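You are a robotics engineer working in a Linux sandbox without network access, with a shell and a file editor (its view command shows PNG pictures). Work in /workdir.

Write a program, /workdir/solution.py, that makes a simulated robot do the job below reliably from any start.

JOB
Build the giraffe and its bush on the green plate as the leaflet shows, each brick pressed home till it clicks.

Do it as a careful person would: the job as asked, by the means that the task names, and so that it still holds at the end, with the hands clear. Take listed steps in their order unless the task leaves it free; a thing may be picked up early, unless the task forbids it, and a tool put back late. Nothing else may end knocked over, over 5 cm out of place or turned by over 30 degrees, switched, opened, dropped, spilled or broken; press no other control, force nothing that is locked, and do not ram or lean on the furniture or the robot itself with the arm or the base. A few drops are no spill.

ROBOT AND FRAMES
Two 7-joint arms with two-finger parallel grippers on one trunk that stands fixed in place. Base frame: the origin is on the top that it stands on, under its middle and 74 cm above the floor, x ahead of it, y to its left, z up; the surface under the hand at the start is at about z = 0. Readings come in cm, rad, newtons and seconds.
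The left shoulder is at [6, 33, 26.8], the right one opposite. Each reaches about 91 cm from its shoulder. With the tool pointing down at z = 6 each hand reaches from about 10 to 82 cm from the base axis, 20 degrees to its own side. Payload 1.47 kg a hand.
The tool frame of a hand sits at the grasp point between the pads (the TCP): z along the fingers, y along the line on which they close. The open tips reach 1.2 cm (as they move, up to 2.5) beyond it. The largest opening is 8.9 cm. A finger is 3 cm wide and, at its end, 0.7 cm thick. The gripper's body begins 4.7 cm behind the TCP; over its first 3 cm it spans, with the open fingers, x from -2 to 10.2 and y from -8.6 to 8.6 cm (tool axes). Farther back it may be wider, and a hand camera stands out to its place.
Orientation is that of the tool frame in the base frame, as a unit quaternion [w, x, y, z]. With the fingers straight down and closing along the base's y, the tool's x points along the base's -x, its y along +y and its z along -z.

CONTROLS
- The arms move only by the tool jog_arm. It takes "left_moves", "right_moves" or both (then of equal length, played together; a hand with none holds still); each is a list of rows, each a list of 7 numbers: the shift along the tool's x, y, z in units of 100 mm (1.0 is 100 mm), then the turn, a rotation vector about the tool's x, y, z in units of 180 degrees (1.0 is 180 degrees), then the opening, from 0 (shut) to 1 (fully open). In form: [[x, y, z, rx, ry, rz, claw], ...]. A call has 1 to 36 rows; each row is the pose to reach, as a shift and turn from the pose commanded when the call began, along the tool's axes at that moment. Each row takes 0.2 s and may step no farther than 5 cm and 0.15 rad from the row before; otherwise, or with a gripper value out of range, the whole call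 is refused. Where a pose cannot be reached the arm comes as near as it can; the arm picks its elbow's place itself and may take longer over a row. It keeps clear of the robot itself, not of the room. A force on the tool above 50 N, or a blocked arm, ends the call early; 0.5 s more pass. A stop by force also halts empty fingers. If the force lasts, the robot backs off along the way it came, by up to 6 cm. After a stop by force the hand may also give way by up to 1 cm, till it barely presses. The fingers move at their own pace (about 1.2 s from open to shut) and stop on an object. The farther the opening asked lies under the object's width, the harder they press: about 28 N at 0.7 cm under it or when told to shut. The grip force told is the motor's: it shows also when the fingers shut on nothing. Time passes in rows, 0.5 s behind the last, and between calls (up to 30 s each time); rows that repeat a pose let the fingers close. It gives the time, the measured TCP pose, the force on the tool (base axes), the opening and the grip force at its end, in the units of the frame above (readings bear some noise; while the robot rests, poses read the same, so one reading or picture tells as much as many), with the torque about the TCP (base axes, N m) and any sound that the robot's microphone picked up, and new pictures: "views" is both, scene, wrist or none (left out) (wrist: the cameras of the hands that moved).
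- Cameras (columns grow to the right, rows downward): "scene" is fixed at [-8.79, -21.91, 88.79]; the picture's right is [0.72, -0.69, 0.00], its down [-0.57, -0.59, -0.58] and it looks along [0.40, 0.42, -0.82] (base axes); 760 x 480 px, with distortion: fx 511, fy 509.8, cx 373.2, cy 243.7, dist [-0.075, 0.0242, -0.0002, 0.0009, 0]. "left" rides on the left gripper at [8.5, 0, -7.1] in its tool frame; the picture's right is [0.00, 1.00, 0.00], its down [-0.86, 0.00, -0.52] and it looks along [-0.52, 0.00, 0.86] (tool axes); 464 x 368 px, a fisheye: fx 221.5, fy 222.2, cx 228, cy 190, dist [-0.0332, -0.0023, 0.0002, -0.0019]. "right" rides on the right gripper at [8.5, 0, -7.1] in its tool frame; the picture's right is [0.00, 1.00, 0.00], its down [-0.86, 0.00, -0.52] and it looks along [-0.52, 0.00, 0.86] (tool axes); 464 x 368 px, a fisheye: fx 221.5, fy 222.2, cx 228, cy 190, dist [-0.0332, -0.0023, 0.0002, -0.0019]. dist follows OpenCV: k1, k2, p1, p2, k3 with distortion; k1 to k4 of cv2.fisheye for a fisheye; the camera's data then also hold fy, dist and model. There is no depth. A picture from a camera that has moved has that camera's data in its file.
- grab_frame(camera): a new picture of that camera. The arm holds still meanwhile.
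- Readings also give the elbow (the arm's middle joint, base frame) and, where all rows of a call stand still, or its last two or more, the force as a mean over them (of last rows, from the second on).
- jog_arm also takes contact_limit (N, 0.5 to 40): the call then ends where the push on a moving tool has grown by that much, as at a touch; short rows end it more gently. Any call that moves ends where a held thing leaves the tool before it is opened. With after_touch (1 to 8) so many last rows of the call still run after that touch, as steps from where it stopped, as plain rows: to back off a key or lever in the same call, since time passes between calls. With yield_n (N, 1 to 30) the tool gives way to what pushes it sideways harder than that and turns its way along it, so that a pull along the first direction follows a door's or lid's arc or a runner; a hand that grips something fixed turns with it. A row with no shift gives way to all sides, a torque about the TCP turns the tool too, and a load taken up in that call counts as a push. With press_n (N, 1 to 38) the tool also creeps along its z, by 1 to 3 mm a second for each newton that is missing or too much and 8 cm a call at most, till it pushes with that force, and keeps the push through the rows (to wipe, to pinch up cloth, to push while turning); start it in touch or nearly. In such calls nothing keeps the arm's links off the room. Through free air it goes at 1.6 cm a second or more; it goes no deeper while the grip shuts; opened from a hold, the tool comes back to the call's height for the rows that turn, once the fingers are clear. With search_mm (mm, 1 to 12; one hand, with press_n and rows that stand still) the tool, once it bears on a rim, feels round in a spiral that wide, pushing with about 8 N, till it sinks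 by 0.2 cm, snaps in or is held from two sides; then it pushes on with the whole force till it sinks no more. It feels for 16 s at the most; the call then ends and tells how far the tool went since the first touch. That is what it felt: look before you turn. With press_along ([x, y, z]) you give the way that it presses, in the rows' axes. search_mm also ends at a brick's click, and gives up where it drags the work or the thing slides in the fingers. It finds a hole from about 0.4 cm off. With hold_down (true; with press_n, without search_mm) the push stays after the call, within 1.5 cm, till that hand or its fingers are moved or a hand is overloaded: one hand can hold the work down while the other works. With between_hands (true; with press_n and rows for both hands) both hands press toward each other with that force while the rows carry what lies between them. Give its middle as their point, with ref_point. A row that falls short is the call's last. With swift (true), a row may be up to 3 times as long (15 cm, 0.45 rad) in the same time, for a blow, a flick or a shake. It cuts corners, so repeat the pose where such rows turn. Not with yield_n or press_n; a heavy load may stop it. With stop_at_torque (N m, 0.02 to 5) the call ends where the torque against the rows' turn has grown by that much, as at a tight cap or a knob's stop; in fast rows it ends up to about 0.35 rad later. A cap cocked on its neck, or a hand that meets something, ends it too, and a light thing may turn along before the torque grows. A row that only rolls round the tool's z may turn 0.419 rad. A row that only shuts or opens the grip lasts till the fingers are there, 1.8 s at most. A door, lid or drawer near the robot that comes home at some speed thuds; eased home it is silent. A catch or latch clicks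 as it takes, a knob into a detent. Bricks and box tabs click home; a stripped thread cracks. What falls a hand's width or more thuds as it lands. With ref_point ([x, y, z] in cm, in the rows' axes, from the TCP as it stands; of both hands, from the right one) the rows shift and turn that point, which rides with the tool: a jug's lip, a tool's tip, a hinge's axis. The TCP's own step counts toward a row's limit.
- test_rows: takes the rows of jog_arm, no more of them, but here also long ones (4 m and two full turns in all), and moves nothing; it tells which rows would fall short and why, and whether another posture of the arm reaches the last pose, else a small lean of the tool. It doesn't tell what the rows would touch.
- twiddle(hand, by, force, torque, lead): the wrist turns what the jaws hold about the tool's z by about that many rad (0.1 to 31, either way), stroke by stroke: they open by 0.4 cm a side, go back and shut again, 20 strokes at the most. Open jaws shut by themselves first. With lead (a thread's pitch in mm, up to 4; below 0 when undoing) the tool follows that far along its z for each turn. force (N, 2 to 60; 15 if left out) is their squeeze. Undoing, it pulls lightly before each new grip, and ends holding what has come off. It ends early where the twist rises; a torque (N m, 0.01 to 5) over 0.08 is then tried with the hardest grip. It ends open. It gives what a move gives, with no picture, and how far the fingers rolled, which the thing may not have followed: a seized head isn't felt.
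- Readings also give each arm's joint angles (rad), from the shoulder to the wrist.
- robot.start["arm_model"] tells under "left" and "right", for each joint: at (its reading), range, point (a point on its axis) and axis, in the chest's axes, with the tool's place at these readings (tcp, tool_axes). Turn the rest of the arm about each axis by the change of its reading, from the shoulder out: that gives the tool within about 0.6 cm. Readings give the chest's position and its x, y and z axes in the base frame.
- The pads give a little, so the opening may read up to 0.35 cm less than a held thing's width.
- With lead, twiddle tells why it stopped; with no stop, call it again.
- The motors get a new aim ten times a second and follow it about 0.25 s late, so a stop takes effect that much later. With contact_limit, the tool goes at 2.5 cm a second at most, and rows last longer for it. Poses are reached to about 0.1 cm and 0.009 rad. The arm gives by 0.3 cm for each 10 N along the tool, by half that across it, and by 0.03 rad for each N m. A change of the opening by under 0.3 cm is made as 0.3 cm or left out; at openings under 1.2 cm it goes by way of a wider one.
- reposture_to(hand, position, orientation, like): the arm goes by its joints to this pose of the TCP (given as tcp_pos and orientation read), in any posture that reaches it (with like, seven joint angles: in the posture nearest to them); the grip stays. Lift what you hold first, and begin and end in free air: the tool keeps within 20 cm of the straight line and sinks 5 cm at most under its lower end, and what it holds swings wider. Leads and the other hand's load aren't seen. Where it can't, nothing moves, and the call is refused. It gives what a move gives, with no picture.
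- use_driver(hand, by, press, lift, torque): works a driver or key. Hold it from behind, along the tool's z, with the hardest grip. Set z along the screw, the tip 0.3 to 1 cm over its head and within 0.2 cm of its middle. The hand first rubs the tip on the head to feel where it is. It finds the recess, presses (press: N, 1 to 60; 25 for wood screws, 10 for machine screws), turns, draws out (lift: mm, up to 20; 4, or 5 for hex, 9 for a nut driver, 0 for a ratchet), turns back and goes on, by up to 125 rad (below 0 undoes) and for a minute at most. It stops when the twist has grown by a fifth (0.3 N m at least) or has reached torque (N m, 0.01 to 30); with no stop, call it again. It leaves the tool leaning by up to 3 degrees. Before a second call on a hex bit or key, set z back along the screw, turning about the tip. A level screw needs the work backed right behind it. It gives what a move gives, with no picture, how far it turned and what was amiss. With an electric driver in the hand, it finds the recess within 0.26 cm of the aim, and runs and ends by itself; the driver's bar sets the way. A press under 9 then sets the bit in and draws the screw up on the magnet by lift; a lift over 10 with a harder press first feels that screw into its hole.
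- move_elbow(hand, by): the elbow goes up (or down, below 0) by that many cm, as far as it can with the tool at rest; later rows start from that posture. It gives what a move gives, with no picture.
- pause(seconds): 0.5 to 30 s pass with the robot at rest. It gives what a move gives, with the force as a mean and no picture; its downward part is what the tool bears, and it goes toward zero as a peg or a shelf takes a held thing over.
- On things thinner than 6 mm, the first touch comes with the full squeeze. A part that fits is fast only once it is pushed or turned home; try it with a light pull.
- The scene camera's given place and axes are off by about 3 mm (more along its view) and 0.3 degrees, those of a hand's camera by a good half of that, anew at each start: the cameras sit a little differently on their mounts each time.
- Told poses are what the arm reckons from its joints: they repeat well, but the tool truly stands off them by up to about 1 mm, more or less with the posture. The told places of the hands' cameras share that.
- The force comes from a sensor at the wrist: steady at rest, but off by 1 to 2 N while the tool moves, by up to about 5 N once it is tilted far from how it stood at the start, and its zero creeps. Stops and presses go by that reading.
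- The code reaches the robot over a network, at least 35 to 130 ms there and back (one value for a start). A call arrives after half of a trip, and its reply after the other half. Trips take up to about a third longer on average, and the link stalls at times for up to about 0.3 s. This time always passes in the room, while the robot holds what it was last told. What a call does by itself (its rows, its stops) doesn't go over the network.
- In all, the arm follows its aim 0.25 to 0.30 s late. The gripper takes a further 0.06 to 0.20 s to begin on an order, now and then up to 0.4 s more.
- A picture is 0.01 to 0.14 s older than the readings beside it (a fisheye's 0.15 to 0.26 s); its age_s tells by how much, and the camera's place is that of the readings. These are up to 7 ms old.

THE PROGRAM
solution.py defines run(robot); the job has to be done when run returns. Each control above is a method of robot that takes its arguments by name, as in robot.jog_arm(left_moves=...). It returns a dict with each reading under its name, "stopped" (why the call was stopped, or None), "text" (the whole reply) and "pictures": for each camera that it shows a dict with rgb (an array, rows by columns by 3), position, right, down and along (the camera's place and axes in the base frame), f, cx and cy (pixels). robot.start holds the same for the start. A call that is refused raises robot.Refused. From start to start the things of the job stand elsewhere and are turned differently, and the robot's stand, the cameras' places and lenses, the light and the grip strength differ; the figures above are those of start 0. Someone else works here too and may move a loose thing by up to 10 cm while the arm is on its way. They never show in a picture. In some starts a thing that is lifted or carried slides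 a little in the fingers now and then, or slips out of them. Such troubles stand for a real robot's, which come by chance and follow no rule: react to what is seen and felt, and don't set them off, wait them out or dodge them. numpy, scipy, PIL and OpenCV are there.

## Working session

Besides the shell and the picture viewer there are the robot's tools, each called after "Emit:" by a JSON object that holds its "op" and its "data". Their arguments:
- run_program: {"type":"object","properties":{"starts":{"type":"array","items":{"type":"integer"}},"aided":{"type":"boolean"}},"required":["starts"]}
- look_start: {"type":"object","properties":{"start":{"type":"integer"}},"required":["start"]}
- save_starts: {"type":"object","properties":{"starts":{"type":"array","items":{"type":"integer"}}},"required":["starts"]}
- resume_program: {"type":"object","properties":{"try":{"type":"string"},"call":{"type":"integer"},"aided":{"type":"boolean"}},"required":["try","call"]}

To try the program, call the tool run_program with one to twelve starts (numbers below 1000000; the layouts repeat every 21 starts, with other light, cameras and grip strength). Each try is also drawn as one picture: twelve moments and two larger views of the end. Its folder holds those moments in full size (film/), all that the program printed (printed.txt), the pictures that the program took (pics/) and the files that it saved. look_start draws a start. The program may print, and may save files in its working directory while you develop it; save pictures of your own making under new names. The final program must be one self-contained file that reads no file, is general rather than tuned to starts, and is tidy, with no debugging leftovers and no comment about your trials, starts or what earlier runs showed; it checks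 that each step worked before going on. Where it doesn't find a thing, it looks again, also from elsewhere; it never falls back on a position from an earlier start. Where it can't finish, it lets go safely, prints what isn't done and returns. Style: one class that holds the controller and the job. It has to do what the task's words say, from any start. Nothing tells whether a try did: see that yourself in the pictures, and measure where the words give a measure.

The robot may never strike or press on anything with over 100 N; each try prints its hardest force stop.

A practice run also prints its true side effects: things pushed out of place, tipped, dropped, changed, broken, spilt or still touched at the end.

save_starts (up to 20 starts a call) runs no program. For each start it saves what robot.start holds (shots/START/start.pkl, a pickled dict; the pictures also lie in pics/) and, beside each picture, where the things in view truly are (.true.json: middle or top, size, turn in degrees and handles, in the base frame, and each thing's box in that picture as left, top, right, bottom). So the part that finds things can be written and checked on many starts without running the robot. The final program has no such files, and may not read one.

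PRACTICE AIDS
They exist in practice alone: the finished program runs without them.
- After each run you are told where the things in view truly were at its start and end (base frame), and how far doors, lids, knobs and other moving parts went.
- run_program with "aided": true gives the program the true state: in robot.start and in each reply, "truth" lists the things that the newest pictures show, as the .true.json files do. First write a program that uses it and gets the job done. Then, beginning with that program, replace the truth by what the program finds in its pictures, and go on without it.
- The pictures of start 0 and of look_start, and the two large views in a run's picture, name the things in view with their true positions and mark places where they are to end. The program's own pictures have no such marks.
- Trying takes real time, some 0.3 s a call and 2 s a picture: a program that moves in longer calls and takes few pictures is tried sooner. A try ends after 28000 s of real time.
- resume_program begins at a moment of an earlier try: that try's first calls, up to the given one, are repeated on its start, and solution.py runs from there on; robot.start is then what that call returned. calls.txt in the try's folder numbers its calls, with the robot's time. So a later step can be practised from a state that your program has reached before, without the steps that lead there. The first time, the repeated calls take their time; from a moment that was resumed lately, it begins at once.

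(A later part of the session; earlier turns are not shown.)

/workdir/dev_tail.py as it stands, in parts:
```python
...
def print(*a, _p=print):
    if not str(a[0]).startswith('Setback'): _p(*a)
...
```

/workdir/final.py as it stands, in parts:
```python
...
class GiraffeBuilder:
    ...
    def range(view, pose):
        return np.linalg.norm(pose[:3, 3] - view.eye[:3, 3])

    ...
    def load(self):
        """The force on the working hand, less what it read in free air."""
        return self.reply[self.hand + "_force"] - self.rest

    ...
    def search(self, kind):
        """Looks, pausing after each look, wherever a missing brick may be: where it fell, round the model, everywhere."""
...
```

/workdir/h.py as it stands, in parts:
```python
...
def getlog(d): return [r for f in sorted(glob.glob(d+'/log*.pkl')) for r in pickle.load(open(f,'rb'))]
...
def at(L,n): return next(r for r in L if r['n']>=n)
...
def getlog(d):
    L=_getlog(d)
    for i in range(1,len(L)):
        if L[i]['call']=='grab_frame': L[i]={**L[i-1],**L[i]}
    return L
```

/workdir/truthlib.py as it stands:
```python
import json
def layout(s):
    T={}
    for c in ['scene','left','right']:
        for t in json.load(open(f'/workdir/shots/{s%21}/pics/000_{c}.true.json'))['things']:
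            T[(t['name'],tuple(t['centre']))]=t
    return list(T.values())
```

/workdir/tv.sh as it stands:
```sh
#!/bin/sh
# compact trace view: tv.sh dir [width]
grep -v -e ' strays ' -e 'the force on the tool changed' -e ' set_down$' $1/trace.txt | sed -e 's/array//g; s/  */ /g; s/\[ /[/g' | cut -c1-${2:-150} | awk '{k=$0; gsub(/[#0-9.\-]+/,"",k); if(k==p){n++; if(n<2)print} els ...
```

Emit:
{"op": "run_program", "data": {"starts": [325,326,327,328,329,330,331,332], "aided": true}}

```text
start 325: the program ran to its end; ended at 924 s after 607 calls; force stops 0; side effects: none; picture: runs/034_start325/film.png
truly, at the start (base frame, cm): green base plate middle [20.6, -17.7, 0.5], turned -73.0 degrees; brown two-by-two brick middle [8.4, 6.3, 1.2], turned -54.0 degrees; brown two-by-two brick middle [24.8, 5.5, 1.2], turned 61.0 degrees; light green round brick middle [23.9, -5.9, 1.2], turned -177.0 degrees; yellow two-by-two brick middle [36.0, -6.9, 1.2], turned -73.0 degrees; yellow two-by-two brick middle [33.2, 2.4, 1.2], turned 178.0 degrees; yellow two-by-six brick middle [22.1, -52.9, 1.2], turned -33.0 degrees; yellow two-by-two sloped brick middle [31.2, 8.2, 1.2], turned 42.0 degrees; orange two-by-two brick middle [38.9, 8.2, 1.2], turned -4.0 degrees; yellow two-by-two brick middle [15.1, 9.5, 1.2], turned -77.0 degrees; yellow two-by-two sloped brick middle [9.9, -1.4, 1.2], turned -165.0 degrees; orange two-by-two brick middle [24.2, -0.2, 1.2], turned -92.0 degrees; yellow two-by-two brick middle [13.5, 15.7, 1.2], turned -92.0 degrees; orange two-by-two brick middle [15.8, 1.2, 1.2], turned -42.0 degrees; yellow two-by-three brick middle [15.3, -37.4, 1.2], turned -53.0 degrees; yellow two-by-three sloped brick middle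 [25.0, -37.3, 1.2], turned -6.0 degrees
truly, at the end (base frame, cm): green base plate middle [24.3, -17.0, 0.5], turned -72.0 degrees; brown two-by-two brick middle [21.8, -14.5, 1.8], turned -72.0 degrees; light green round brick middle [27.4, -16.0, 1.8], turned -162.0 degrees; yellow two-by-two brick middle [21.8, -14.5, 3.7], turned -72.0 degrees; yellow two-by-six brick middle [22.8, -17.5, 5.7], turned 108.0 degrees; orange two-by-two brick middle [21.8, -14.5, 13.3], turned 18.0 degrees; yellow two-by-two brick middle [21.8, -14.5, 7.6], turned 18.0 degrees; yellow two-by-two sloped brick middle [22.8, -17.5, 9.5], turned -72.0 degrees; yellow two-by-two brick middle [21.8, -14.5, 11.4], turned -72.0 degrees; orange two-by-two brick middle [21.8, -14.5, 9.5], turned -72.0 degrees; yellow two-by-three brick middle [21.5, -13.8, 15.3], turned -72.0 degrees; yellow two-by-three sloped brick middle [21.5, -13.8, 17.2], turned 108.0 degrees; brown round brick middle [22.8, -15.1, 19.1], turned -16.0 degrees; brown round brick middle [21.2, -15.5, 19.1], turned -134.0 degrees
The giraffe and its bush are built.
END built 17 calls 607 t 924.1 cpu 74 setbacks 3

start 326: the program ran to its end; ended at 753 s after 526 calls; force stops 0; side effects: none; picture: runs/034_start326/film.png
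truly, at the start (base frame, cm): green base plate middle [31.7, 16.0, 0.5], turned 21.0 degrees; brown two-by-two brick middle [15.7, 35.1, 1.2], turned -139.0 degrees; brown two-by-two brick middle [29.4, 39.4, 1.2], turned -98.0 degrees; light green round brick middle [28.3, 29.5, 1.2], turned 167.0 degrees; yellow two-by-two brick middle [40.7, 30.8, 1.2], turned 107.0 degrees; yellow two-by-two brick middle [43.3, 44.9, 1.2], turned -177.0 degrees; yellow two-by-six brick middle [15.6, -12.5, 1.2], turned 141.0 degrees; yellow two-by-two sloped brick middle [39.7, 39.0, 1.2], turned -95.0 degrees; orange two-by-two brick middle [36.9, 44.5, 1.2], turned -50.0 degrees; yellow two-by-two brick middle [24.6, 46.9, 1.2], turned -118.0 degrees; yellow two-by-two sloped brick middle [14.9, 45.1, 1.2], turned -17.0 degrees; orange two-by-two brick middle [29.5, 34.5, 1.2], turned -90.0 degrees; yellow two-by-two brick middle [31.5, 50.3, 1.2], turned 171.0 degrees; orange two-by-two brick middle [21.8, 33.2, 1.2], turned 159.0 degrees; yellow two-by-three brick middle [17.5, -0.9, 1.2], turned 147.0 degrees; yellow two-by-three sloped brick middle [28.9, 0.4, 1.2], turned 19.0 degrees
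truly, at the end (base frame, cm): green base plate middle [30.7, 16.2, 0.5], turned 18.0 degrees; brown two-by-two brick middle [33.3, 18.7, 1.8], turned -162.0 degrees; brown two-by-two brick middle [27.2, 16.8, 1.8], turned -162.0 degrees; light green round brick middle [31.7, 13.2, 1.8], turned 108.0 degrees; yellow two-by-two brick middle [33.2, 18.7, 11.4], turned 18.0 degrees; yellow two-by-two brick middle [33.3, 18.7, 3.7], turned 108.0 degrees; yellow two-by-six brick middle [30.2, 17.7, 5.7], turned -162.0 degrees; yellow two-by-two sloped brick middle [27.2, 16.8, 7.6], turned -162.0 degrees; orange two-by-two brick middle [33.2, 18.7, 9.5], turned 18.0 degrees; yellow two-by-two brick middle [27.2, 16.8, 3.7], turned 108.0 degrees; yellow two-by-two sloped brick middle [30.2, 17.7, 9.5], turned -162.0 degrees; orange two-by-two brick middle [30.2, 17.7, 7.6], turned -72.0 degrees; yellow two-by-two brick middle [33.3, 18.7, 7.6], turned 108.0 degrees; orange two-by-two brick middle [33.2, 18.7, 13.3], turned 108.0 degrees; yellow two-by-three brick middle [34.0, 18.9, 15.3], turned -162.0 degrees; yellow two-by-three sloped brick middle [34.0, 18.9, 17.2], turned 18.0 degrees
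The giraffe and its bush are built.
END built 17 calls 526 t 753.3 cpu 52 setbacks 1

start 327: the program ran to its end; ended at 3201 s after 1631 calls; force stops 0; side effects: giraffe on the floor; picture: runs/034_start327/film.png
truly, at the start (base frame, cm): green base plate middle [25.1, 14.1, 0.5], turned 114.0 degrees; brown two-by-two brick middle [9.2, 50.1, 1.2], turned -23.0 degrees; brown two-by-two brick middle [24.7, 41.5, 1.2], turned -178.0 degrees; light green round brick middle [22.6, 33.2, 1.2], turned -39.0 degrees; yellow two-by-two brick middle [35.9, 35.1, 1.2], turned 157.0 degrees; yellow two-by-two brick middle [34.4, 49.9, 1.2], turned -132.0 degrees; yellow two-by-six brick middle [21.1, -15.0, 1.2], turned -39.0 degrees; yellow two-by-two sloped brick middle [29.7, 31.3, 1.2], turned -105.0 degrees; orange two-by-two brick middle [33.6, 42.1, 1.2], turned -104.0 degrees; yellow two-by-two brick middle [16.9, 50.9, 1.2], turned -76.0 degrees; yellow two-by-two sloped brick middle [18.1, 39.7, 1.2], turned -149.0 degrees; orange two-by-two brick middle [14.6, 57.2, 1.2], turned -121.0 degrees; yellow two-by-two brick middle [23.4, 56.4, 1.2], turned 168.0 degrees; orange two-by-two brick middle [15.4, 32.6, 1.2], turned -126.0 degrees; yellow two-by-three brick middle [11.5, 4.6, 1.2], turned 138.0 degrees; yellow two-by-three sloped brick middle [26.4, 1.3, 1.2], turned -15.0 degrees
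truly, at the end (base frame, cm): green base plate middle [23.8, 14.7, 0.5], turned 113.0 degrees; brown two-by-two brick middle [26.5, 12.4, 1.8], turned -157.0 degrees; brown two-by-two brick middle [24.0, 18.2, 1.8], turned 113.0 degrees; light green round brick middle [20.9, 13.4, 1.8], turned -67.0 degrees; yellow two-by-two brick middle [24.0, 18.2, 3.7], turned 113.0 degrees; yellow two-by-six brick middle [25.3, 15.3, 5.7], turned -67.0 degrees; yellow two-by-two sloped brick middle [24.0, 18.2, 7.6], turned 113.0 degrees; yellow two-by-two brick middle [26.5, 12.4, 11.4], turned -157.0 degrees; yellow two-by-two sloped brick middle [25.3, 15.3, 9.5], turned 113.0 degrees; orange two-by-two brick middle [26.5, 12.4, 13.3], turned -157.0 degrees; yellow two-by-three brick middle [146.7, -42.8, -72.4], turned 133.0 degrees; yellow two-by-three sloped brick middle [26.4, 1.3, 1.2], turned -15.0 degrees; brown round brick middle [38.9, 40.3, 1.2], turned 178.0 degrees; brown round brick middle [28.3, 48.2, 1.2], turned 60.0 degrees
END built 13 calls 1632 t 3200.7 cpu 614 setbacks 10

start 328: the program ran to its end; ended at 1104 s after 716 calls; force stops 0; side effects: none; picture: runs/034_start328/film.png
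truly, at the start (base frame, cm): green base plate middle [33.8, 15.0, 0.5], turned 19.0 degrees; brown two-by-two brick middle [16.6, 37.9, 1.2], turned 132.0 degrees; brown two-by-two brick middle [28.6, 45.5, 1.2], turned -58.0 degrees; light green round brick middle [29.6, 32.3, 1.2], turned -177.0 degrees; yellow two-by-two brick middle [35.7, 35.8, 1.2], turned -87.0 degrees; yellow two-by-two brick middle [39.3, 50.2, 1.2], turned 171.0 degrees; yellow two-by-six brick middle [24.1, -12.5, 1.2], turned 175.0 degrees; yellow two-by-two sloped brick middle [42.3, 35.8, 1.2], turned -73.0 degrees; orange two-by-two brick middle [33.2, 53.3, 1.2], turned 39.0 degrees; yellow two-by-two brick middle [27.5, 51.2, 1.2], turned -89.0 degrees; yellow two-by-two sloped brick middle [24.8, 32.7, 1.2], turned 91.0 degrees; orange two-by-two brick middle [18.9, 56.2, 1.2], turned 42.0 degrees; yellow two-by-two brick middle [26.1, 57.4, 1.2], turned 114.0 degrees; orange two-by-two brick middle [24.4, 39.6, 1.2], turned 22.0 degrees; yellow two-by-three brick middle [16.7, -3.2, 1.2], turned 87.0 degrees; yellow two-by-three sloped brick middle [28.4, 2.2, 1.2], turned -32.0 degrees
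truly, at the end (base frame, cm): green base plate middle [32.1, 15.5, 0.5], turned 22.0 degrees; brown two-by-two brick middle [34.5, 18.2, 1.8], turned 22.0 degrees; brown two-by-two brick middle [28.6, 15.8, 1.8], turned -68.0 degrees; light green round brick middle [33.3, 12.5, 1.8], turned 112.0 degrees; yellow two-by-two brick middle [28.6, 15.8, 3.7], turned -158.0 degrees; yellow two-by-two brick middle [34.5, 18.2, 3.7], turned 112.0 degrees; yellow two-by-six brick middle [31.5, 17.0, 5.7], turned -158.0 degrees; yellow two-by-two sloped brick middle [28.5, 15.8, 7.6], turned -158.0 degrees; orange two-by-two brick middle [31.5, 17.0, 7.6], turned 22.0 degrees; yellow two-by-two brick middle [34.5, 18.2, 7.6], turned -158.0 degrees; yellow two-by-two sloped brick middle [31.5, 17.0, 9.5], turned -158.0 degrees; orange two-by-two brick middle [34.5, 18.2, 9.5], turned 22.0 degrees; yellow two-by-two brick middle [34.5, 18.2, 11.4], turned 22.0 degrees; orange two-by-two brick middle [34.5, 18.2, 13.3], turned -68.0 degrees; yellow two-by-three brick middle [35.2, 18.5, 15.3], turned 22.0 degrees; yellow two-by-three sloped brick middle [35.2, 18.5, 17.2], turned 22.0 degrees
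The giraffe and its bush are built.
END built 17 calls 716 t 1104.0 cpu 144 setbacks 5

start 329: the program ran to its end; ended at 825 s after 570 calls; force stops 0; side effects: none; picture: runs/034_start329/film.png
truly, at the start (base frame, cm): green base plate middle [31.8, 16.9, 0.5], turned 160.0 degrees; brown two-by-two brick middle [17.4, 49.7, 1.2], turned 112.0 degrees; brown two-by-two brick middle [30.8, 57.0, 1.2], turned -151.0 degrees; light green round brick middle [28.6, 34.4, 1.2], turned -174.0 degrees; yellow two-by-two brick middle [41.6, 37.6, 1.2], turned 106.0 degrees; yellow two-by-two brick middle [42.5, 49.5, 1.2], turned 176.0 degrees; yellow two-by-six brick middle [25.8, -12.5, 1.2], turned 116.0 degrees; yellow two-by-two sloped brick middle [35.4, 38.2, 1.2], turned -80.0 degrees; orange two-by-two brick middle [35.9, 50.0, 1.2], turned 167.0 degrees; yellow two-by-two brick middle [24.3, 46.0, 1.2], turned -106.0 degrees; yellow two-by-two sloped brick middle [16.5, 32.8, 1.2], turned 112.0 degrees; orange two-by-two brick middle [29.7, 43.6, 1.2], turned -95.0 degrees; yellow two-by-two brick middle [30.0, 50.9, 1.2], turned -90.0 degrees; orange two-by-two brick middle [17.1, 42.6, 1.2], turned 140.0 degrees; yellow two-by-three brick middle [18.0, 4.4, 1.2], turned 120.0 degrees; yellow two-by-three sloped brick middle [27.9, -1.0, 1.2], turned 62.0 degrees
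truly, at the end (base frame, cm): green base plate middle [30.4, 17.0, 0.5], turned 159.0 degrees; brown two-by-two brick middle [27.9, 19.6, 1.8], turned 69.0 degrees; brown two-by-two brick middle [33.9, 17.3, 1.8], turned 159.0 degrees; light green round brick middle [29.2, 14.0, 1.8], turned 159.0 degrees; yellow two-by-two brick middle [33.9, 17.4, 11.4], turned 159.0 degrees; yellow two-by-two brick middle [33.9, 17.3, 7.6], turned 69.0 degrees; yellow two-by-six brick middle [30.9, 18.5, 5.7], turned 159.0 degrees; yellow two-by-two sloped brick middle [27.9, 19.6, 7.6], turned 159.0 degrees; orange two-by-two brick middle [33.9, 17.4, 9.5], turned 69.0 degrees; yellow two-by-two brick middle [33.9, 17.3, 3.7], turned -111.0 degrees; yellow two-by-two sloped brick middle [30.9, 18.5, 9.5], turned 159.0 degrees; orange two-by-two brick middle [30.9, 18.5, 7.6], turned -111.0 degrees; yellow two-by-two brick middle [27.9, 19.6, 3.7], turned -111.0 degrees; orange two-by-two brick middle [33.9, 17.4, 13.3], turned 69.0 degrees; yellow two-by-three brick middle [34.6, 17.1, 15.3], turned 159.0 degrees; yellow two-by-three sloped brick middle [34.6, 17.1, 17.2], turned -21.0 degrees
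The giraffe and its bush are built.
END built 17 calls 570 t 824.6 cpu 45 setbacks 1

start 330: the program ran to its end; ended at 3201 s after 1596 calls; force stops 0; side effects: giraffe on the floor; picture: runs/034_start330/film.png
truly, at the start (base frame, cm): green base plate middle [27.3, 21.0, 0.5], turned 124.0 degrees; brown two-by-two brick middle [16.1, 40.4, 1.2], turned -176.0 degrees; brown two-by-two brick middle [23.9, 44.5, 1.2], turned -166.0 degrees; light green round brick middle [24.6, 32.5, 1.2], turned 175.0 degrees; yellow two-by-two brick middle [37.3, 38.1, 1.2], turned -143.0 degrees; yellow two-by-two brick middle [37.6, 49.3, 1.2], turned -143.0 degrees; yellow two-by-six brick middle [21.4, -0.3, 1.2], turned -58.0 degrees; yellow two-by-two sloped brick middle [35.0, 43.5, 1.2], turned -90.0 degrees; orange two-by-two brick middle [32.0, 49.0, 1.2], turned 166.0 degrees; yellow two-by-two brick middle [18.3, 52.8, 1.2], turned -86.0 degrees; yellow two-by-two sloped brick middle [12.6, 53.1, 1.2], turned 101.0 degrees; orange two-by-two brick middle [25.0, 39.4, 1.2], turned 1.0 degrees; yellow two-by-two brick middle [24.4, 55.7, 1.2], turned -8.0 degrees; orange two-by-two brick middle [9.2, 46.5, 1.2], turned -130.0 degrees; yellow two-by-three brick middle [10.2, -4.4, 1.2], turned -19.0 degrees; yellow two-by-three sloped brick middle [22.6, -17.2, 1.2], turned -72.0 degrees
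truly, at the end (base frame, cm): green base plate middle [27.2, 20.4, 0.5], turned 121.0 degrees; brown two-by-two brick middle [30.2, 18.5, 1.8], turned 121.0 degrees; brown two-by-two brick middle [27.0, 24.0, 1.8], turned 121.0 degrees; light green round brick middle [24.5, 18.8, 1.8], turned 121.0 degrees; yellow two-by-two brick middle [30.2, 18.5, 3.7], turned -149.0 degrees; yellow two-by-two brick middle [27.0, 24.0, 3.7], turned 121.0 degrees; yellow two-by-six brick middle [28.6, 21.2, 5.7], turned -59.0 degrees; yellow two-by-two sloped brick middle [27.0, 24.0, 7.6], turned 121.0 degrees; orange two-by-two brick middle [28.6, 21.2, 7.6], turned 121.0 degrees; yellow two-by-two brick middle [30.2, 18.5, 7.6], turned -149.0 degrees; yellow two-by-two sloped brick middle [28.6, 21.2, 9.5], turned 121.0 degrees; orange two-by-two brick middle [30.2, 18.5, 9.5], turned -59.0 degrees; yellow two-by-two brick middle [30.2, 18.5, 11.4], turned -149.0 degrees; orange two-by-two brick middle [30.2, 18.5, 13.3], turned 121.0 degrees; yellow two-by-three brick middle [30.6, 17.8, 15.3], turned -59.0 degrees; yellow two-by-three sloped brick middle [30.6, 17.8, 17.2], turned -59.0 degrees
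END built 16 calls 1597 t 3200.6 cpu 569 setbacks 13

start 331: the program ran to its end; ended at 1217 s after 822 calls; force stops 2, the hardest at 57 N; side effects: none; picture: runs/034_start331/film.png
truly, at the start (base frame, cm): green base plate middle [30.9, 13.8, 0.5], turned -108.0 degrees; brown two-by-two brick middle [13.4, 46.7, 1.2], turned -87.0 degrees; brown two-by-two brick middle [25.9, 52.0, 1.2], turned -22.0 degrees; light green round brick middle [28.1, 33.1, 1.2], turned -167.0 degrees; yellow two-by-two brick middle [32.3, 51.7, 1.2], turned -135.0 degrees; yellow two-by-two brick middle [42.3, 38.8, 1.2], turned 178.0 degrees; yellow two-by-six brick middle [18.0, -3.4, 1.2], turned 68.0 degrees; yellow two-by-two sloped brick middle [39.9, 29.1, 1.2], turned -124.0 degrees; orange two-by-two brick middle [42.1, 45.3, 1.2], turned 169.0 degrees; yellow two-by-two brick middle [19.2, 42.2, 1.2], turned -65.0 degrees; yellow two-by-two sloped brick middle [18.5, 29.0, 1.2], turned -39.0 degrees; orange two-by-two brick middle [28.5, 38.6, 1.2], turned -5.0 degrees; yellow two-by-two brick middle [29.5, 45.8, 1.2], turned -102.0 degrees; orange two-by-two brick middle [21.3, 35.3, 1.2], turned 47.0 degrees; yellow two-by-three brick middle [26.2, -1.7, 1.2], turned 31.0 degrees; yellow two-by-three sloped brick middle [30.6, -15.8, 1.2], turned -123.0 degrees
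truly, at the end (base frame, cm): green base plate middle [29.8, 14.7, 0.5], turned -107.0 degrees; brown two-by-two brick middle [30.5, 11.2, 1.8], turned 163.0 degrees; brown two-by-two brick middle [32.3, 17.3, 1.8], turned -17.0 degrees; light green round brick middle [26.8, 15.6, 1.8], turned -106.0 degrees; yellow two-by-two brick middle [32.3, 17.3, 3.7], turned 163.0 degrees; yellow two-by-two brick middle [30.4, 11.2, 7.6], turned 163.0 degrees; yellow two-by-six brick middle [31.4, 14.2, 5.7], turned 73.0 degrees; yellow two-by-two sloped brick middle [32.3, 17.3, 7.6], turned 73.0 degrees; orange two-by-two brick middle [30.4, 11.2, 9.5], turned -17.0 degrees; yellow two-by-two brick middle [30.4, 11.2, 11.4], turned -107.0 degrees; yellow two-by-two sloped brick middle [31.3, 14.3, 9.5], turned 73.0 degrees; orange two-by-two brick middle [31.3, 14.2, 7.6], turned -107.0 degrees; yellow two-by-two brick middle [30.5, 11.2, 3.7], turned 163.0 degrees; orange two-by-two brick middle [30.4, 11.2, 13.3], turned -17.0 degrees; yellow two-by-three brick middle [30.2, 10.4, 15.3], turned 73.0 degrees; yellow two-by-three sloped brick middle [30.1, 10.4, 17.2], turned -107.0 degrees
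truly, parts that move: high chair tray slides from 0 (shut) to 60 (open) mm: 0 at the start, 0 to 0 on the way, 0 at the end
The giraffe and its bush are built.
END built 17 calls 822 t 1216.6 cpu 106 setbacks 7

start 332: the program ran to its end; ended at 3201 s after 1631 calls; force stops 1, the hardest at 50 N; side effects: giraffe on the floor; picture: runs/034_start332/film.png
truly, at the start (base frame, cm): green base plate middle [21.3, 20.0, 0.5], turned -164.0 degrees; brown two-by-two brick middle [11.7, 40.4, 1.2], turned -41.0 degrees; brown two-by-two brick middle [23.2, 45.9, 1.2], turned -89.0 degrees; light green round brick middle [23.0, 31.8, 1.2], turned -120.0 degrees; yellow two-by-two brick middle [31.8, 34.5, 1.2], turned -1.0 degrees; yellow two-by-two brick middle [38.4, 48.9, 1.2], turned 159.0 degrees; yellow two-by-six brick middle [22.5, 5.8, 1.2], turned 54.0 degrees; yellow two-by-two sloped brick middle [38.3, 37.8, 1.2], turned -173.0 degrees; orange two-by-two brick middle [29.5, 50.4, 1.2], turned -177.0 degrees; yellow two-by-two brick middle [19.1, 51.3, 1.2], turned -90.0 degrees; yellow two-by-two sloped brick middle [15.9, 33.6, 1.2], turned -43.0 degrees; orange two-by-two brick middle [22.9, 39.6, 1.2], turned 114.0 degrees; yellow two-by-two brick middle [24.0, 53.8, 1.2], turned -86.0 degrees; orange two-by-two brick middle [12.6, 51.6, 1.2], turned -45.0 degrees; yellow two-by-three brick middle [9.7, 4.7, 1.2], turned -171.0 degrees; yellow two-by-three sloped brick middle [26.7, -6.2, 1.2], turned 66.0 degrees
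truly, at the end (base frame, cm): green base plate middle [27.3, 19.1, 0.5], turned -163.0 degrees; brown two-by-two brick middle [29.9, 21.5, 1.8], turned -73.0 degrees; brown two-by-two brick middle [23.8, 19.7, 1.8], turned -163.0 degrees; light green round brick middle [28.2, 16.0, 1.8], turned -163.0 degrees; yellow two-by-two brick middle [23.8, 19.7, 3.7], turned -73.0 degrees; yellow two-by-two brick middle [29.9, 21.5, 3.7], turned 107.0 degrees; yellow two-by-six brick middle [26.9, 20.6, 5.7], turned -163.0 degrees; yellow two-by-two sloped brick middle [23.8, 19.7, 7.6], turned -163.0 degrees; orange two-by-two brick middle [26.9, 20.6, 7.6], turned 107.0 degrees; yellow two-by-two brick middle [29.9, 21.5, 11.4], turned -163.0 degrees; yellow two-by-two sloped brick middle [26.9, 20.6, 9.5], turned -163.0 degrees; orange two-by-two brick middle [29.9, 21.5, 13.3], turned 106.0 degrees; yellow two-by-two brick middle [29.9, 21.5, 7.6], turned -73.0 degrees; orange two-by-two brick middle [29.9, 21.5, 9.5], turned -163.0 degrees; yellow two-by-three brick middle [30.7, 21.7, 15.3], turned 16.0 degrees; yellow two-by-three sloped brick middle [30.7, 21.7, 17.2], turned 16.0 degrees
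cast
END built 16 calls 1632 t 3201.1 cpu 575 setbacks 12
```

```bash
cd /workdir; for s in 327 330 332; do echo == $s; ./tv.sh runs/034_start$s 150 | grep -A9 'FORCED' | grep -v -e ' aim ' -e RECOVER -e 'slipped out'| head -32; done; echo == 331;  ./tv.sh runs/034_start331 190 | grep -A200 -m1 'FORCED' | grep -v -e ' aim ' -e RECOVER -e 'slipped out' -e ' press ' -e ' touch ' -e ' rub '| head -60
```

```text
== 327
 #436 FORCED SLIP yellow 2x3 at [19.66 -6.31 37. ]
 #437 t613.2 None ['heard: thud'] [19.7 -6.27 33.62] F [0.1, -0.8, 0.8] gap 0.0
 #440 gather {('yellow', '2x3'): ([19.7 , -6.27, 0. ])}
 #440 look_at [19.7 -6.27 0. ] (24, 30, 35)
 #443 look_at [30.91 21.75 0. ] (24, 30, 35)
   ...x5
#464 survey plate [23.85 14.65] -67 leaflet [43. 15.5] ['b1x1 round', 'b1x1 round', 'b1x1 round?', 'y2x3 slope']
 #464 look_at [26.37 1.43 0. ] (12, 20, 30)
== 330
 #422 FORCED SLIP yellow 2x3 at [24.04 5.28 21.35]
 #426 gather {('yellow', '2x3'): ([24.98, 6.49, 0. ])}
 #426 look_at [25.08 5.12 0.37] (12, 20, 30)
 #437 move left y2x3/1 [25.19 5.38 0.02] tilt0.0 m1.91 rg20 r35 psi-25 p-33 gap6.3 cost23.0 ROUGH [0.99 0. 0. ]
 #455 move left y2x3/3 [25.03 0.98 0.08] tilt0.1 m2.15 rg23 r37 psi91 p-25 gap6.3 cost20.8 ROUGH [0.99 0.07 0.02]
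#467 t695.1 cpu35 STEP 13 yellow 2x3
 #473 move left y2x3 [25.76 1.33 0. ] tilt0.0 m2.14 rg18 r37 psi2 p0 gap4.7 cost0.5 r28 psi-28 p0
--
 #538 FORCED SLIP brown 1x1 round at [35.19 32.35 22.15]
 #542 gather {('brown', '1x1 round'): ([35.12, 32.32, 0. ])}
 #542 look_at [38.35 45.29 0. ] (12, 20, 30)
 #551 move left b1x1 round/2 [38.4 45.63 0.01] tilt0.0 m2.03 rg21 r35 psi54 p-33 gap3.1 cost29.6 ROUGH [0.99 0.02 0.68]
 #557 t824.3 None ['heard: thud'] [38.25 50.59 22.48] F [0.3, 0.3, 0.6] gap 2.48
 #557 FORCED SLIP brown 1x1 round/2 at [38.81 50.32 22.42]
 #558 t825.7 None ['heard: thud, thud, thud'] [38.27 50.58 22.41] F [0.5, 0.2, 0.5] gap 0.0
 #561 gather {('brown', '1x1 round'): ([38.27, 50.58, 0. ])}
 #561 look_at [38.27 50.58 0. ] (24, 30, 35)
 #565 look_at [34.2 27.38 0. ] (24, 30, 35)
   ...x5
#586 survey plate [27.26 20.47] -59 leaflet [44.5 14. ] ['b1x1 round?']
 #586 look_at [31.12 31.42 0. ] (12, 20, 30)
== 332
 #511 FORCED SLIP yellow 2x3 at [12.99 5.58 23.66]
 #515 gather {('yellow', '2x3'): ([13.47, 5.78, 0. ])}
 #515 look_at [12.91 4.77 0. ] (12, 20, 30)
#519 t741.9 cpu44 STEP 13 yellow 2x3
 #521 move left y2x3 [12.82 4.53 0. ] tilt0.0 m2.17 rg19 r30 psi29 p-0 gap4.7 cost4.5 r27 psi-139 p-0
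 #535 touch -0.04 F [0.3 0. 2.4]
--
 #584 FORCED SLIP brown 1x1 round at [29.39 20.45 25.23]
 #588 gather {('brown', '1x1 round'): ([29.33, 20.42, 0. ])}
 #588 look_at [29.33 20.42 0. ] (24, 30, 35)
 #592 look_at [34.48 26.19 0. ] (24, 30, 35)
   ...x5
#611 survey plate [27.33 19.1 ] 16 leaflet [41.5 12.5] ['b1x1 round', 'b1x1 round']
 #611 look_at [33.19 44.94 0. ] (12, 20, 30)
 #619 look_at [16.48 61.3 0.02] (12, 20, 30)
--
 #642 FORCED SLIP brown 1x1 round/2 at [23.38 53.99 22.42]
 #643 t935.8 None ['heard: thud, thud, thud'] [23.61 53.77 22.39] F [-0.4, 0.6, 0.3] gap 0.0
 #646 gather {('brown', '1x1 round'): ([23.61, 53.77, 0. ])}
 #646 look_at [47.46 62.93 0.02] (12, 20, 30)
 #651 look_at [23.61 53.77 0. ] (24, 30, 35)
 #655 look_at [34.22 26.02 0. ] (24, 30, 35)
   ...x5
#677 survey plate [27.41 19.06] 16 leaflet [41.5 12.5] ['b1x1 round', 'b2x2?']
--
 #734 FORCED SLIP brown 1x1 round at [33.5 28.82 25.23]
 #738 gather {('brown', '1x1 round'): ([32.48, 25.9 , 0. ])}
 #738 look_at [34.86 32.34 0. ] (12, 20, 30)
 #742 look_at [32.48 25.9 0. ] (24, 30, 35)
   ...x6
#763 survey plate [27.35 19.08] 16 leaflet [41.5 12.5] ['b1x1 round']
 #763 look_at [34.94 32.26 0. ] (12, 20, 30)
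== 331
 #470 FORCED SLIP brown 1x1 round at [34.32 27.45 25.29]
 #474 gather {('brown', '1x1 round'): ([34.14, 25.53, 0. ])}
 #474 look_at [45.89 79.66 0. ] (30,)
 #481 look_at [36.24 72.52 0. ] (12, 20, 30)
#487 t690.7 cpu35 STEP 15 brown 1x1 round
 #492 move left b1x1 round [36.87 37.2 0. ] tilt0.0 m1.87 rg18 r31 psi7 p-0 gap3.1 cost0.4 r32 psi25 p-0
 #498 t707.1 None ['heard: thud'] [36.9 37.11 22.05] F [-0.5, -0.1, -0.3] gap 2.44
 #498 FORCED SLIP brown 1x1 round at [36.88 37.15 18.98]
 #502 gather {('brown', '1x1 round'): ([36.93, 37.11, 0. ])}
 #502 look_at [38.42 88.95 0. ] (30,)
 #507 look_at [27.97 111.5 0.01] (12, 20, 30)
#513 t727.5 cpu41 STEP 15 brown 1x1 round
 #513 gather {('brown', '1x1 round'): ([36.93, 37.11, 0. ])}
!! #527 fetch: RuntimeError('no brown 1x1 round brick is to be found or got at')
 #529 gather {('brown', '1x1 round'): ([36.93, 37.11, 0. ])}
 #529 look_at [29.15 79.46 0.01] (12, 20, 30)
 #544 look_at [39.35 34.66 0. ] (12, 20, 30)
 #565 move left b1x1 round/1 [39.46 34.73 0.02] tilt0.0 m2.15 rg16 r34 psi84 p-25 gap3.1 cost26.5 ROUGH [0.99 0.11 0.02]
 #571 FORCED SLIP brown 1x1 round/1 at [39.26 36.51 10.18]
#585 survey plate [30.04 14.63] -106 leaflet [48.5 17. ] ['b1x1 round', 'b1x1 round', 'b2x2?']
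 #585 gather {('brown', '1x1 round'): ([38.83, 33.95, 0. ])}
 #585 look_at [34.68 27.97 0.01] (12, 20, 30)
 #600 move left b1x1 round/2 [34.63 27.84 0.08] tilt0.1 m2.03 rg21 r29 psi114 p-33 gap3.1 cost27.3 ROUGH [0.92 0. 0.18]
 #627 t909.3 stopped in row 7 (left hand): the force on the tool passed its limit at 57 N (the readings are from after the [] [44.39 51.13 12.78] F [-0.9, -0.6, -1.3] gap 3.0
!! #627 move: RuntimeError('the left hand did not get through: stopped in row 7 (left hand): the force on the tool passed its limit at 57 N (the readings are from after the stop); the comman
 #629 gather {('brown', '1x1 round'): ([44.39, 51.13, 0. ])}
 #635 t918.0 stopped in row 6 (left hand): the force on the tool passed its limit at 50 N (the readings are from after the [] [43.87 50.92 11.96] F [-0.4, 0.0, -0.7] gap 3.0
!! #635 move: RuntimeError('the left hand did not get through: stopped in row 6 (left hand): the force on the tool passed its limit at 50 N (the readings are from after the stop); the comman
 #637 gather {('brown', '1x1 round'): ([44.39, 51.13, 0. ])}
 #637 look_at [41.54 43.7 0.02] (12, 20, 30)
 #649 move left b1x1 round/2 [41.44 43.77 0.01] tilt0.0 m2.02 rg19 r38 psi53 p-33 gap3.1 cost29.2 ROUGH [0.99 0. 0.68]
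 #662 look_at [19.24 -46.07 0. ] (12, 20, 30)
 #675 look_at [36.23 44.23 0. ] (24, 30, 35)
   ...x3
#688 t992.5 cpu73 STEP 15 brown 1x1 round
 #690 move left b1x1 round [36.4 43.72 0. ] tilt0.0 m1.82 rg18 r32 psi-4 p-0 gap3.1 cost0.4 r32 psi24 p-0
 #698 t1008.9 None ['heard: thud'] [33.85 17.58 25.3 ] F [-0.5, 0.0, -0.1] gap 2.44
 #698 FORCED SLIP brown 1x1 round at [35.35 20.57 25.24]
 #702 gather {('brown', '1x1 round'): ([33.84, 17.56, 0. ])}
 #702 look_at [35.9 21.49 0. ] (12, 20, 30)
#706 t1018.9 cpu81 STEP 15 brown 1x1 round
 #710 move left b1x1 round [33.46 32.8 0. ] tilt0.0 m1.87 rg18 r27 psi0 p0 gap3.1 cost0.4 r32 psi25 p0
 #728 plug travel 0.44 clicks 1 bias [-0.04 0.01]
#730 t1058.4 cpu86 STEP 16 brown 1x1 round
 #735 look_at [35.9 21.4 0. ] (30,)
#753 survey plate [30. 14.7] -107 leaflet [48. 17.] ['b1x1 round', 'b1x1 round?', 'b1x1 round?']
 #753 look_at [24.3 -54.22 0.01] (12, 20, 30)
 #761 look_at [2.26 6.68 0.01] (12, 20, 30)
 #770 look_at [35.77 21.45 0. ] (12, 20, 30)
 #792 move left b1x1 round [35.86 21.33 0. ] tilt0.0 m2.05 rg19 r32 psi65 p-0 gap3.1 cost5.6 r34 psi23 p-0
 #809 plug travel 0.40 clicks 1 bias [-0.04 0.01]
 #811 look_at [29.92 14.69 0. ] (35.0,)
END built 17 calls 822 t 1216.6 cpu 106
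```

```bash
cd /workdir; python - <<'E'
import glob,re
tot=0; runs=0; bricks=0
for d in sorted(glob.glob('runs/0[12-9]*_start*')):
    try: T=open(d+'/trace.txt').read().split('\n')
    except: continue
    if int(d[5:8])<12: continue
    runs+=1; step=None; tk=None; n=0
    for i,l in enumerate(T):
        m=re.search(r't([\d.]+) .*STEP (\d+) (.*)',l)
        if m: step=m.group(2)+' '+m.group(3); t0=float(m.group(1))
        if ' move ' in l: bricks+=1; last=l
        if 'left the tool' in l and not any('FORCED' in x for x in T[i-2:i+2]):
            p=re.search(r'\] \[([^\]]*)\] F',l); print(d[5:],step,'| at',p and ' '.join(p.group(1).split()),'| row',re.search(r'row (\d+)',l).group(1),'| calls since plan',int(l.split()[0][1:])-int(last.split()[0][1:]), 'ROUGH' in last); tot+=1
print(runs,tot,bricks)
E
```

```text
Traceback (most recent call last):
  File "<stdin>", line 13, in <module>
NameError: name 'last' is not defined. Did you mean: 'list'?
```

```bash
cd /workdir; python - <<'E'
import glob,re
tot=0; runs=0; bricks=0
for d in sorted(glob.glob('runs/0*_start*')):
    try: T=open(d+'/trace.txt').read().split('\n')
    except: continue
    if int(d[5:8])<12: continue
    runs+=1; step=None; last='#0'
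    for i,l in enumerate(T):
        m=re.search(r't([\d.]+) .*STEP (\d+) (.*)',l)
        if m: step=m.group(2)+' '+m.group(3); t0=float(m.group(1))
        if re.match(r' *#\d+ (move|grasp|take) ',l): bricks+=1; last=l
        if 'left the tool' in l and not any('FORCED' in x for x in T[i-2:i+2]):
            p=re.search(r'\] \[([^\]]*)\] F',l); print(d[5:],step,'| at',p and ' '.join(p.group(1).split()),'| row',re.search(r'row (\d+)',l).group(1),'| calls since plan',int(l.split()[0][1:])-int(last.split()[0][1:]), 'ROUGH' in last); tot+=1
print(runs,tot,bricks)
E
```

```text
015_start12 5 yellow 2x6 | at 26.99 -1.47 11.72 | row 6 | calls since plan 211 False
019_start10 0 lime 2x2 round | at 28.04 -12. 9.39 | row 6 | calls since plan 37 False
019_start12 15 brown 1x1 round | at 35.7 23.99 25.29 | row 11 | calls since plan 672 False
019_start12 15 brown 1x1 round | at 35.64 24.02 26.57 | row 1 | calls since plan 673 FalseTraceback (most recent call last):
  File "<stdin>", line 13, in <module>
ValueError: invalid literal for int() with base 10: '!'
```

```bash
cd /workdir; python - <<'E'
import glob,re
runs=0; tot=0
for d in sorted(glob.glob('runs/0*_start*')):
    try: T=open(d+'/trace.txt').read().split('\n')
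    except: continue
    if int(d[5:8])<12: continue
    runs+=1; step=None
    for i,l in enumerate(T):
        m=re.search(r't([\d.]+) .*STEP (\d+) (.*)',l)
        if m: step=m.group(2)+' '+m.group(3)
        if 'left the tool' in l and l.startswith('  #') and not any('FORCED' in x for x in T[i-2:i+2]):
            p=re.search(r'\] \[([^\]]*)\] F',l); print(d[5:],step,'| at',p and ' '.join(p.group(1).split()),'| row',re.search(r'row (\d+)',l).group(1), l.split()[:2], T[-2][:16]); tot+=1
print(runs,tot)
E
```

```text
015_start12 5 yellow 2x6 | at 26.99 -1.47 11.72 | row 6 ['#211', 't310.6'] END built 7 call
019_start10 0 lime 2x2 round | at 28.04 -12. 9.39 | row 6 ['#37', 't72.2'] END built 0 call
019_start12 15 brown 1x1 round | at 35.7 23.99 25.29 | row 11 ['#672', 't988.5'] END built 15 cal
019_start12 15 brown 1x1 round | at 35.64 24.02 26.57 | row 1 ['#673', 't989.2'] END built 15 cal
019_start17 9 yellow 2x2 slope | at 16.45 32.2 4.51 | row 2 ['#310', 't463.1'] END built 9 call
019_start17 9 yellow 2x2 slope | at 16.03 30.93 4.56 | row 2 ['#323', 't480.6'] END built 9 call
019_start20 16 brown 1x1 round | at 31.96 5.99 9.59 | row 4 ['#621', 't936.9'] END built 16 cal
019_start20 16 brown 1x1 round | at 26.92 16.95 25.26 | row 4 ['#662', 't1001.5'] END built 16 cal
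021_start20 None | at 7.02 13.6 27.18 | row 14 ['#259', 't364.3'] END built 0 call
022_start108 1 brown 2x2 | at 30.36 26.04 9.65 | row 4 ['#52', 't95.5'] END built 17 cal
022_start110 9 yellow 2x2 slope | at 30.3 26.53 15.68 | row 10 ['#301', 't455.4'] END built 17 cal
022_start113 10 orange 2x2 | at 32.9 35.25 15.59 | row 8 ['#361', 't597.0'] END built 17 cal
022_start116 4 yellow 2x2 | at 43.18 40.05 13.28 | row 4 ['#129', 't205.2'] END built 14 cal
022_start116 11 yellow 2x2 | at 38.84 25.47 17.51 | row 9 ['#469', 't744.0'] END built 14 cal
022_start116 14 yellow 2x3 slope | at 45.22 44.4 9.68 | row 6 ['#928', 't1473.9'] END built 14 cal
022_start116 14 yellow 2x3 slope | at 42.48 43.14 5.07 | row 3 ['#967', 't1526.5'] END built 14 cal
023_start121 14 yellow 2x3 slope | at 30.63 -15.82 9.62 | row 4 ['#462', 't672.4'] END built 17 cal
023_start123 2 brown 2x2 | at 34.48 21.63 9.54 | row 7 ['#111', 't179.2'] END built 17 cal
027_start208 1 brown 2x2 | at 31.03 -37.65 10.69 | row 8 ['#132', 't202.3'] END built 6 call
027_start227 8 yellow 2x2 | at 23.79 53.76 9.66 | row 4 ['#458', 't666.3'] END built 17 cal
027_start227 10 orange 2x2 | at 33.43 35.95 9.59 | row 4 ['#588', 't846.7'] END built 17 cal
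029_start208 9 yellow 2x2 slope | at 18.95 -3. 9.55 | row 4 ['#385', 't544.8'] END built 17 cal
029_start235 0 lime 2x2 round | at 24.55 10.91 10.63 | row 4 ['#130', 't235.1'] END built 0 call
029_start241 13 yellow 2x3 | at 24.35 4.4 5.75 | row 1 ['#613', 't863.5'] END built 17 cal
031_start235 2 brown 2x2 | at 28.13 15.84 5.68 | row 5 ['#95', 't240.9'] END built 2 call
032_start235 12 orange 2x2 | at 29.61 42.4 19.52 | row 7 ['#628', 't941.6'] END built 17 cal
032_start247 2 brown 2x2 | at 24.5 52.46 9.53 | row 5 ['#91', 't151.9'] END built 17 cal
032_start250 15 brown 1x1 round | at 31.24 -7.32 25.23 | row 5 ['#746', 't1074.4'] END built 17 cal
034_start325 13 yellow 2x3 | at 21.88 -52.55 18.64 | row 8 ['#439', 't667.0'] END built 17 cal
85 29
```

```bash
cd /workdir; cat > /tmp/scan.py <<'E'
import glob,pickle,numpy as np
from types import SimpleNamespace
n=0
for d in sorted(glob.glob('runs/02[2-9]_*')+glob.glob('runs/03[2-4]_*')):
    n+=1; prev=None; out=[]
    for f in sorted(glob.glob(d+'/log*.pkl')):
        for r in pickle.load(open(f,'rb')):
            p=[t for t in r.get('truth') or [] if 'plate' in t['name']]
            if p:
                c=np.array(p[0]['centre'][:2])
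                if prev is not None and np.linalg.norm(c-prev[0])>1.2: out.append((prev[1],r['n'],r['state']['built'],round(float(np.linalg.norm(c-prev[0])),1)))
                prev=(c,r['n'])
    if out:
        T=open(d+'/trace.txt').read(); print(d[5:],out[:5],'shift' if 'shift_plate' in T else '')
print(n)
E
python /tmp/scan.py
```

```text
022_start105 [(20, 21, 0, 3.2)] shift
022_start111 [(60, 62, 0, 9.4), (63, 65, 0, 7.7), (78, 80, 0, 12.2), (95, 96, 0, 1.6), (96, 98, 0, 15.1)] 
022_start113 [(19, 20, 0, 2.9)] shift
022_start115 [(23, 24, 0, 5.8)] shift
023_start122 [(21, 22, 0, 9.0)] shift
023_start124 [(19, 20, 0, 4.8)] shift
027_start208 [(21, 22, 0, 4.5), (593, 594, 6, 6.4)] shift
027_start21 [(20, 21, 0, 3.2)] shift
027_start218 [(20, 21, 0, 3.0)] shift
027_start220 [(24, 25, 0, 6.1)] shift
027_start227 [(21, 22, 0, 7.6)] shift
029_start208 [(21, 22, 0, 4.8)] shift
029_start220 [(22, 23, 0, 6.0)] shift
029_start229 [(19, 20, 0, 4.4)] shift
029_start235 [(56, 58, 0, 11.6), (58, 60, 0, 3.7), (89, 91, 0, 7.4), (92, 94, 0, 9.7), (102, 104, 0, 4.0)] shift
029_start241 [(23, 24, 0, 6.0)] shift
032_start229 [(19, 20, 0, 4.6)] shift
032_start250 [(19, 20, 0, 4.2)] shift
033_start315 [(19, 20, 0, 3.0)] shift
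033_start318 [(20, 21, 0, 2.1)] shift
033_start320 [(210, 211, 6, 2.1)] shift
033_start323 [(20, 21, 0, 2.1)] shift
034_start325 [(22, 23, 0, 4.6)] shift
034_start330 [(196, 197, 6, 2.2)] shift
034_start332 [(22, 23, 0, 7.6)] shift
64
```

```bash
cd /workdir; grep -B9 -m1 FORCED runs/034_start327/trace.txt | cut -c1-200; python - <<'E'
from h import *
L=getlog('runs/034_start327')
for n in range(424,438):
    r=at(L,n)
    if r['n']==n: h=r['state']['hand']; print(n,r['call'],h,r[h+'_tcp_pos'],np.round(r[h+'_joint angles'],1))
E
grep -B7 -A2 'passed its limit' runs/034_start332/trace.txt | cut -c1-200 | head -14; grep -B8 -m1 'passed its limit' runs/034_start331/trace.txt | cut -c1-200
```

```text
  #415 aim [-0.03  0.07  0.79] [ 0.16  0.03 -0.01] held [-0.09  0.    3.09] (0.83, 0.64)
  #416 touch -0.00 F [-0.3  0.9  3. ]
  #417 rub dz -0.09 rad -0.11 tan -0.02 F [-0.2  0.8  3.8]
  #422 press 15-25 -> clk 1 sunk 0.30 over -0.06 Fz [ 7.  8. 10. 16.  2.] z [-0.03 -0.25 -0.3  -0.3  -0.3 ]
  #422 plug travel 0.39 clicks 1 bias [0. 0.]
#424 t593.6 cpu26 STEP 13 yellow 2x3
  #429 move left y2x3 [11.45  4.61  0.  ] tilt0.0 m2.17 rg19 r30 psi36 p-25 gap4.7 cost19.7 ROUGH [-0.44  0.    0.  ]
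  #433 set_down
  #436 t611.5 None ['heard: thud'] [19.7  -6.32 33.67] F [0.5, -0.7, 0.7] gap 4.09
  #436 FORCED SLIP yellow 2x3 at [19.66 -6.31 37.  ]
424 jog_arm left [26.52, 12.36, 20.45] [ 0.6 -0.6  0.2  2.7  0.1  1.1 -0.5]
426 jog_arm left [14.46, 0.41, 27.93] [ 0.6 -0.5  0.5  2.3  0.3  1.4  0.3]
427 move_elbow left [14.51, 0.42, 27.94] [ 0.8 -0.5  0.4  2.3  0.2  1.3  0.4]
429 jog_arm left [13.97, 2.23, 9.73] [0.8 0.  0.4 2.4 0.2 1.1 0.3]
430 jog_arm left [12.81, 3.46, 5.62] [0.8 0.1 0.4 2.5 0.2 1.  0.3]
431 jog_arm left [12.01, 4.11, 3.19] [0.8 0.1 0.4 2.5 0.2 0.9 0.4]
432 jog_arm left [12.02, 4.1, 3.19] [0.8 0.1 0.4 2.5 0.2 0.9 0.4]
433 jog_arm left [14.0, 2.28, 9.67] [0.8 0.  0.4 2.4 0.2 1.1 0.3]
434 move_elbow left [14.08, 2.2, 9.69] [0.8 0.  0.4 2.4 0.2 1.1 0.3]
436 jog_arm left [19.7, -6.32, 33.67] [ 0.8 -0.2  0.4  1.9  0.1  1.5 -0.1]
437 jog_arm left [19.7, -6.27, 33.62] [ 0.8 -0.2  0.4  1.9  0.1  1.5 -0.1]
  test: left hand would fall short: row 7 (row 7: the arm would meet the robot's body; short by 0.5 cm and 0.0 rad; no clear posture reaches the last pose fro
  #305 nohover left r10 psi-74 p0 roll-43 [16.35 34.62  4.61]
  test: left hand would fall short: row 7 (row 7: the arm would meet the robot's body; short by 0.6 cm and 0.0 rad; no clear posture reaches the last pose fro
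  #312 nohover left r10 psi74 p0 roll43 [16.44 33.91  4.61]
  test: left hand would fall short: row 7 (row 7: the arm would meet the robot's body; short by 0.5 cm and 0.0 rad; no clear posture reaches the last pose fro
  #315 nohover left r10 psi107 p-0 roll43 [16.35 34.63  4.61]
  #324 move left y2x2 slope [15.97 33.65  0.  ] tilt0.0 m1.90 rg21 r11 psi-90 p-0 roll-49 gap0.0 cost4.3 DRAG[7.5 0. ]
  #327 t464.2 stopped in row 15 (left hand): the force on the tool passed its limit at 50 N (the readings are from after the [] [21.52 34.36  4.34] F [3.6, 2.5, 1.4] gap 0.0
  #330 gather {('yellow', '2x2 slope'): array([23.47, 33.65,  0.  ])}
  #330 strays [('2x2 slope/4', ([18.9, 34.5,  0.1]), 1.55, 22)]
  #585 gather {('brown', '1x1 round'): array([38.83, 33.95,  0.  ])}
  #585 look_at [34.68 27.97  0.01] (12, 20, 30)
  #593 strays [('2x2', ([ 19.2, -46.1,   0. ]), 1.47, 43), ('1x1 round/2', ([34.6, 27.8,  0.1]), 2.03, 20), ('1x1 round/2', ([41.4, 43.9,  0. ]), 1.99, 25)]
  #600 strays [('2x2', ([ 19.2, -46.1,   0. ]), 1.47, 43), ('1x1 round/2', ([34.6, 27.8,  0.1]), 2.03, 20), ('1x1 round/2', ([41.4, 43.9,  0. ]), 1.99, 25)]
  #600 move left b1x1 round/2 [34.63 27.84  0.08] tilt0.1 m2.03 rg21 r29 psi114 p-33 gap3.1 cost27.3 ROUGH [0.92 0.   0.18]
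  #604 set_down
  #616 t895.0 stopped in row 16 (left hand): the force on the tool changed by as much as was asked; the commanded pose now l [] [33.58 35.06  2.83] F [-0.4, 0.5, 0.1] gap 1.57
  #618 strays [('2x2', ([ 19.2, -46.1,   0. ]), 1.47, 43), ('1x1 round/2', ([41.4, 43.9,  0. ]), 1.99, 25), ('1x1 round', ([33.6, 32.8,  0. ]), 1.93, 21)]
  #627 t909.3 stopped in row 7 (left hand): the force on the tool passed its limit at 57 N (the readings are from after the  [] [44.39 51.13 12.78] F [-0.9, -0.6, -1.3] gap 3.0
```

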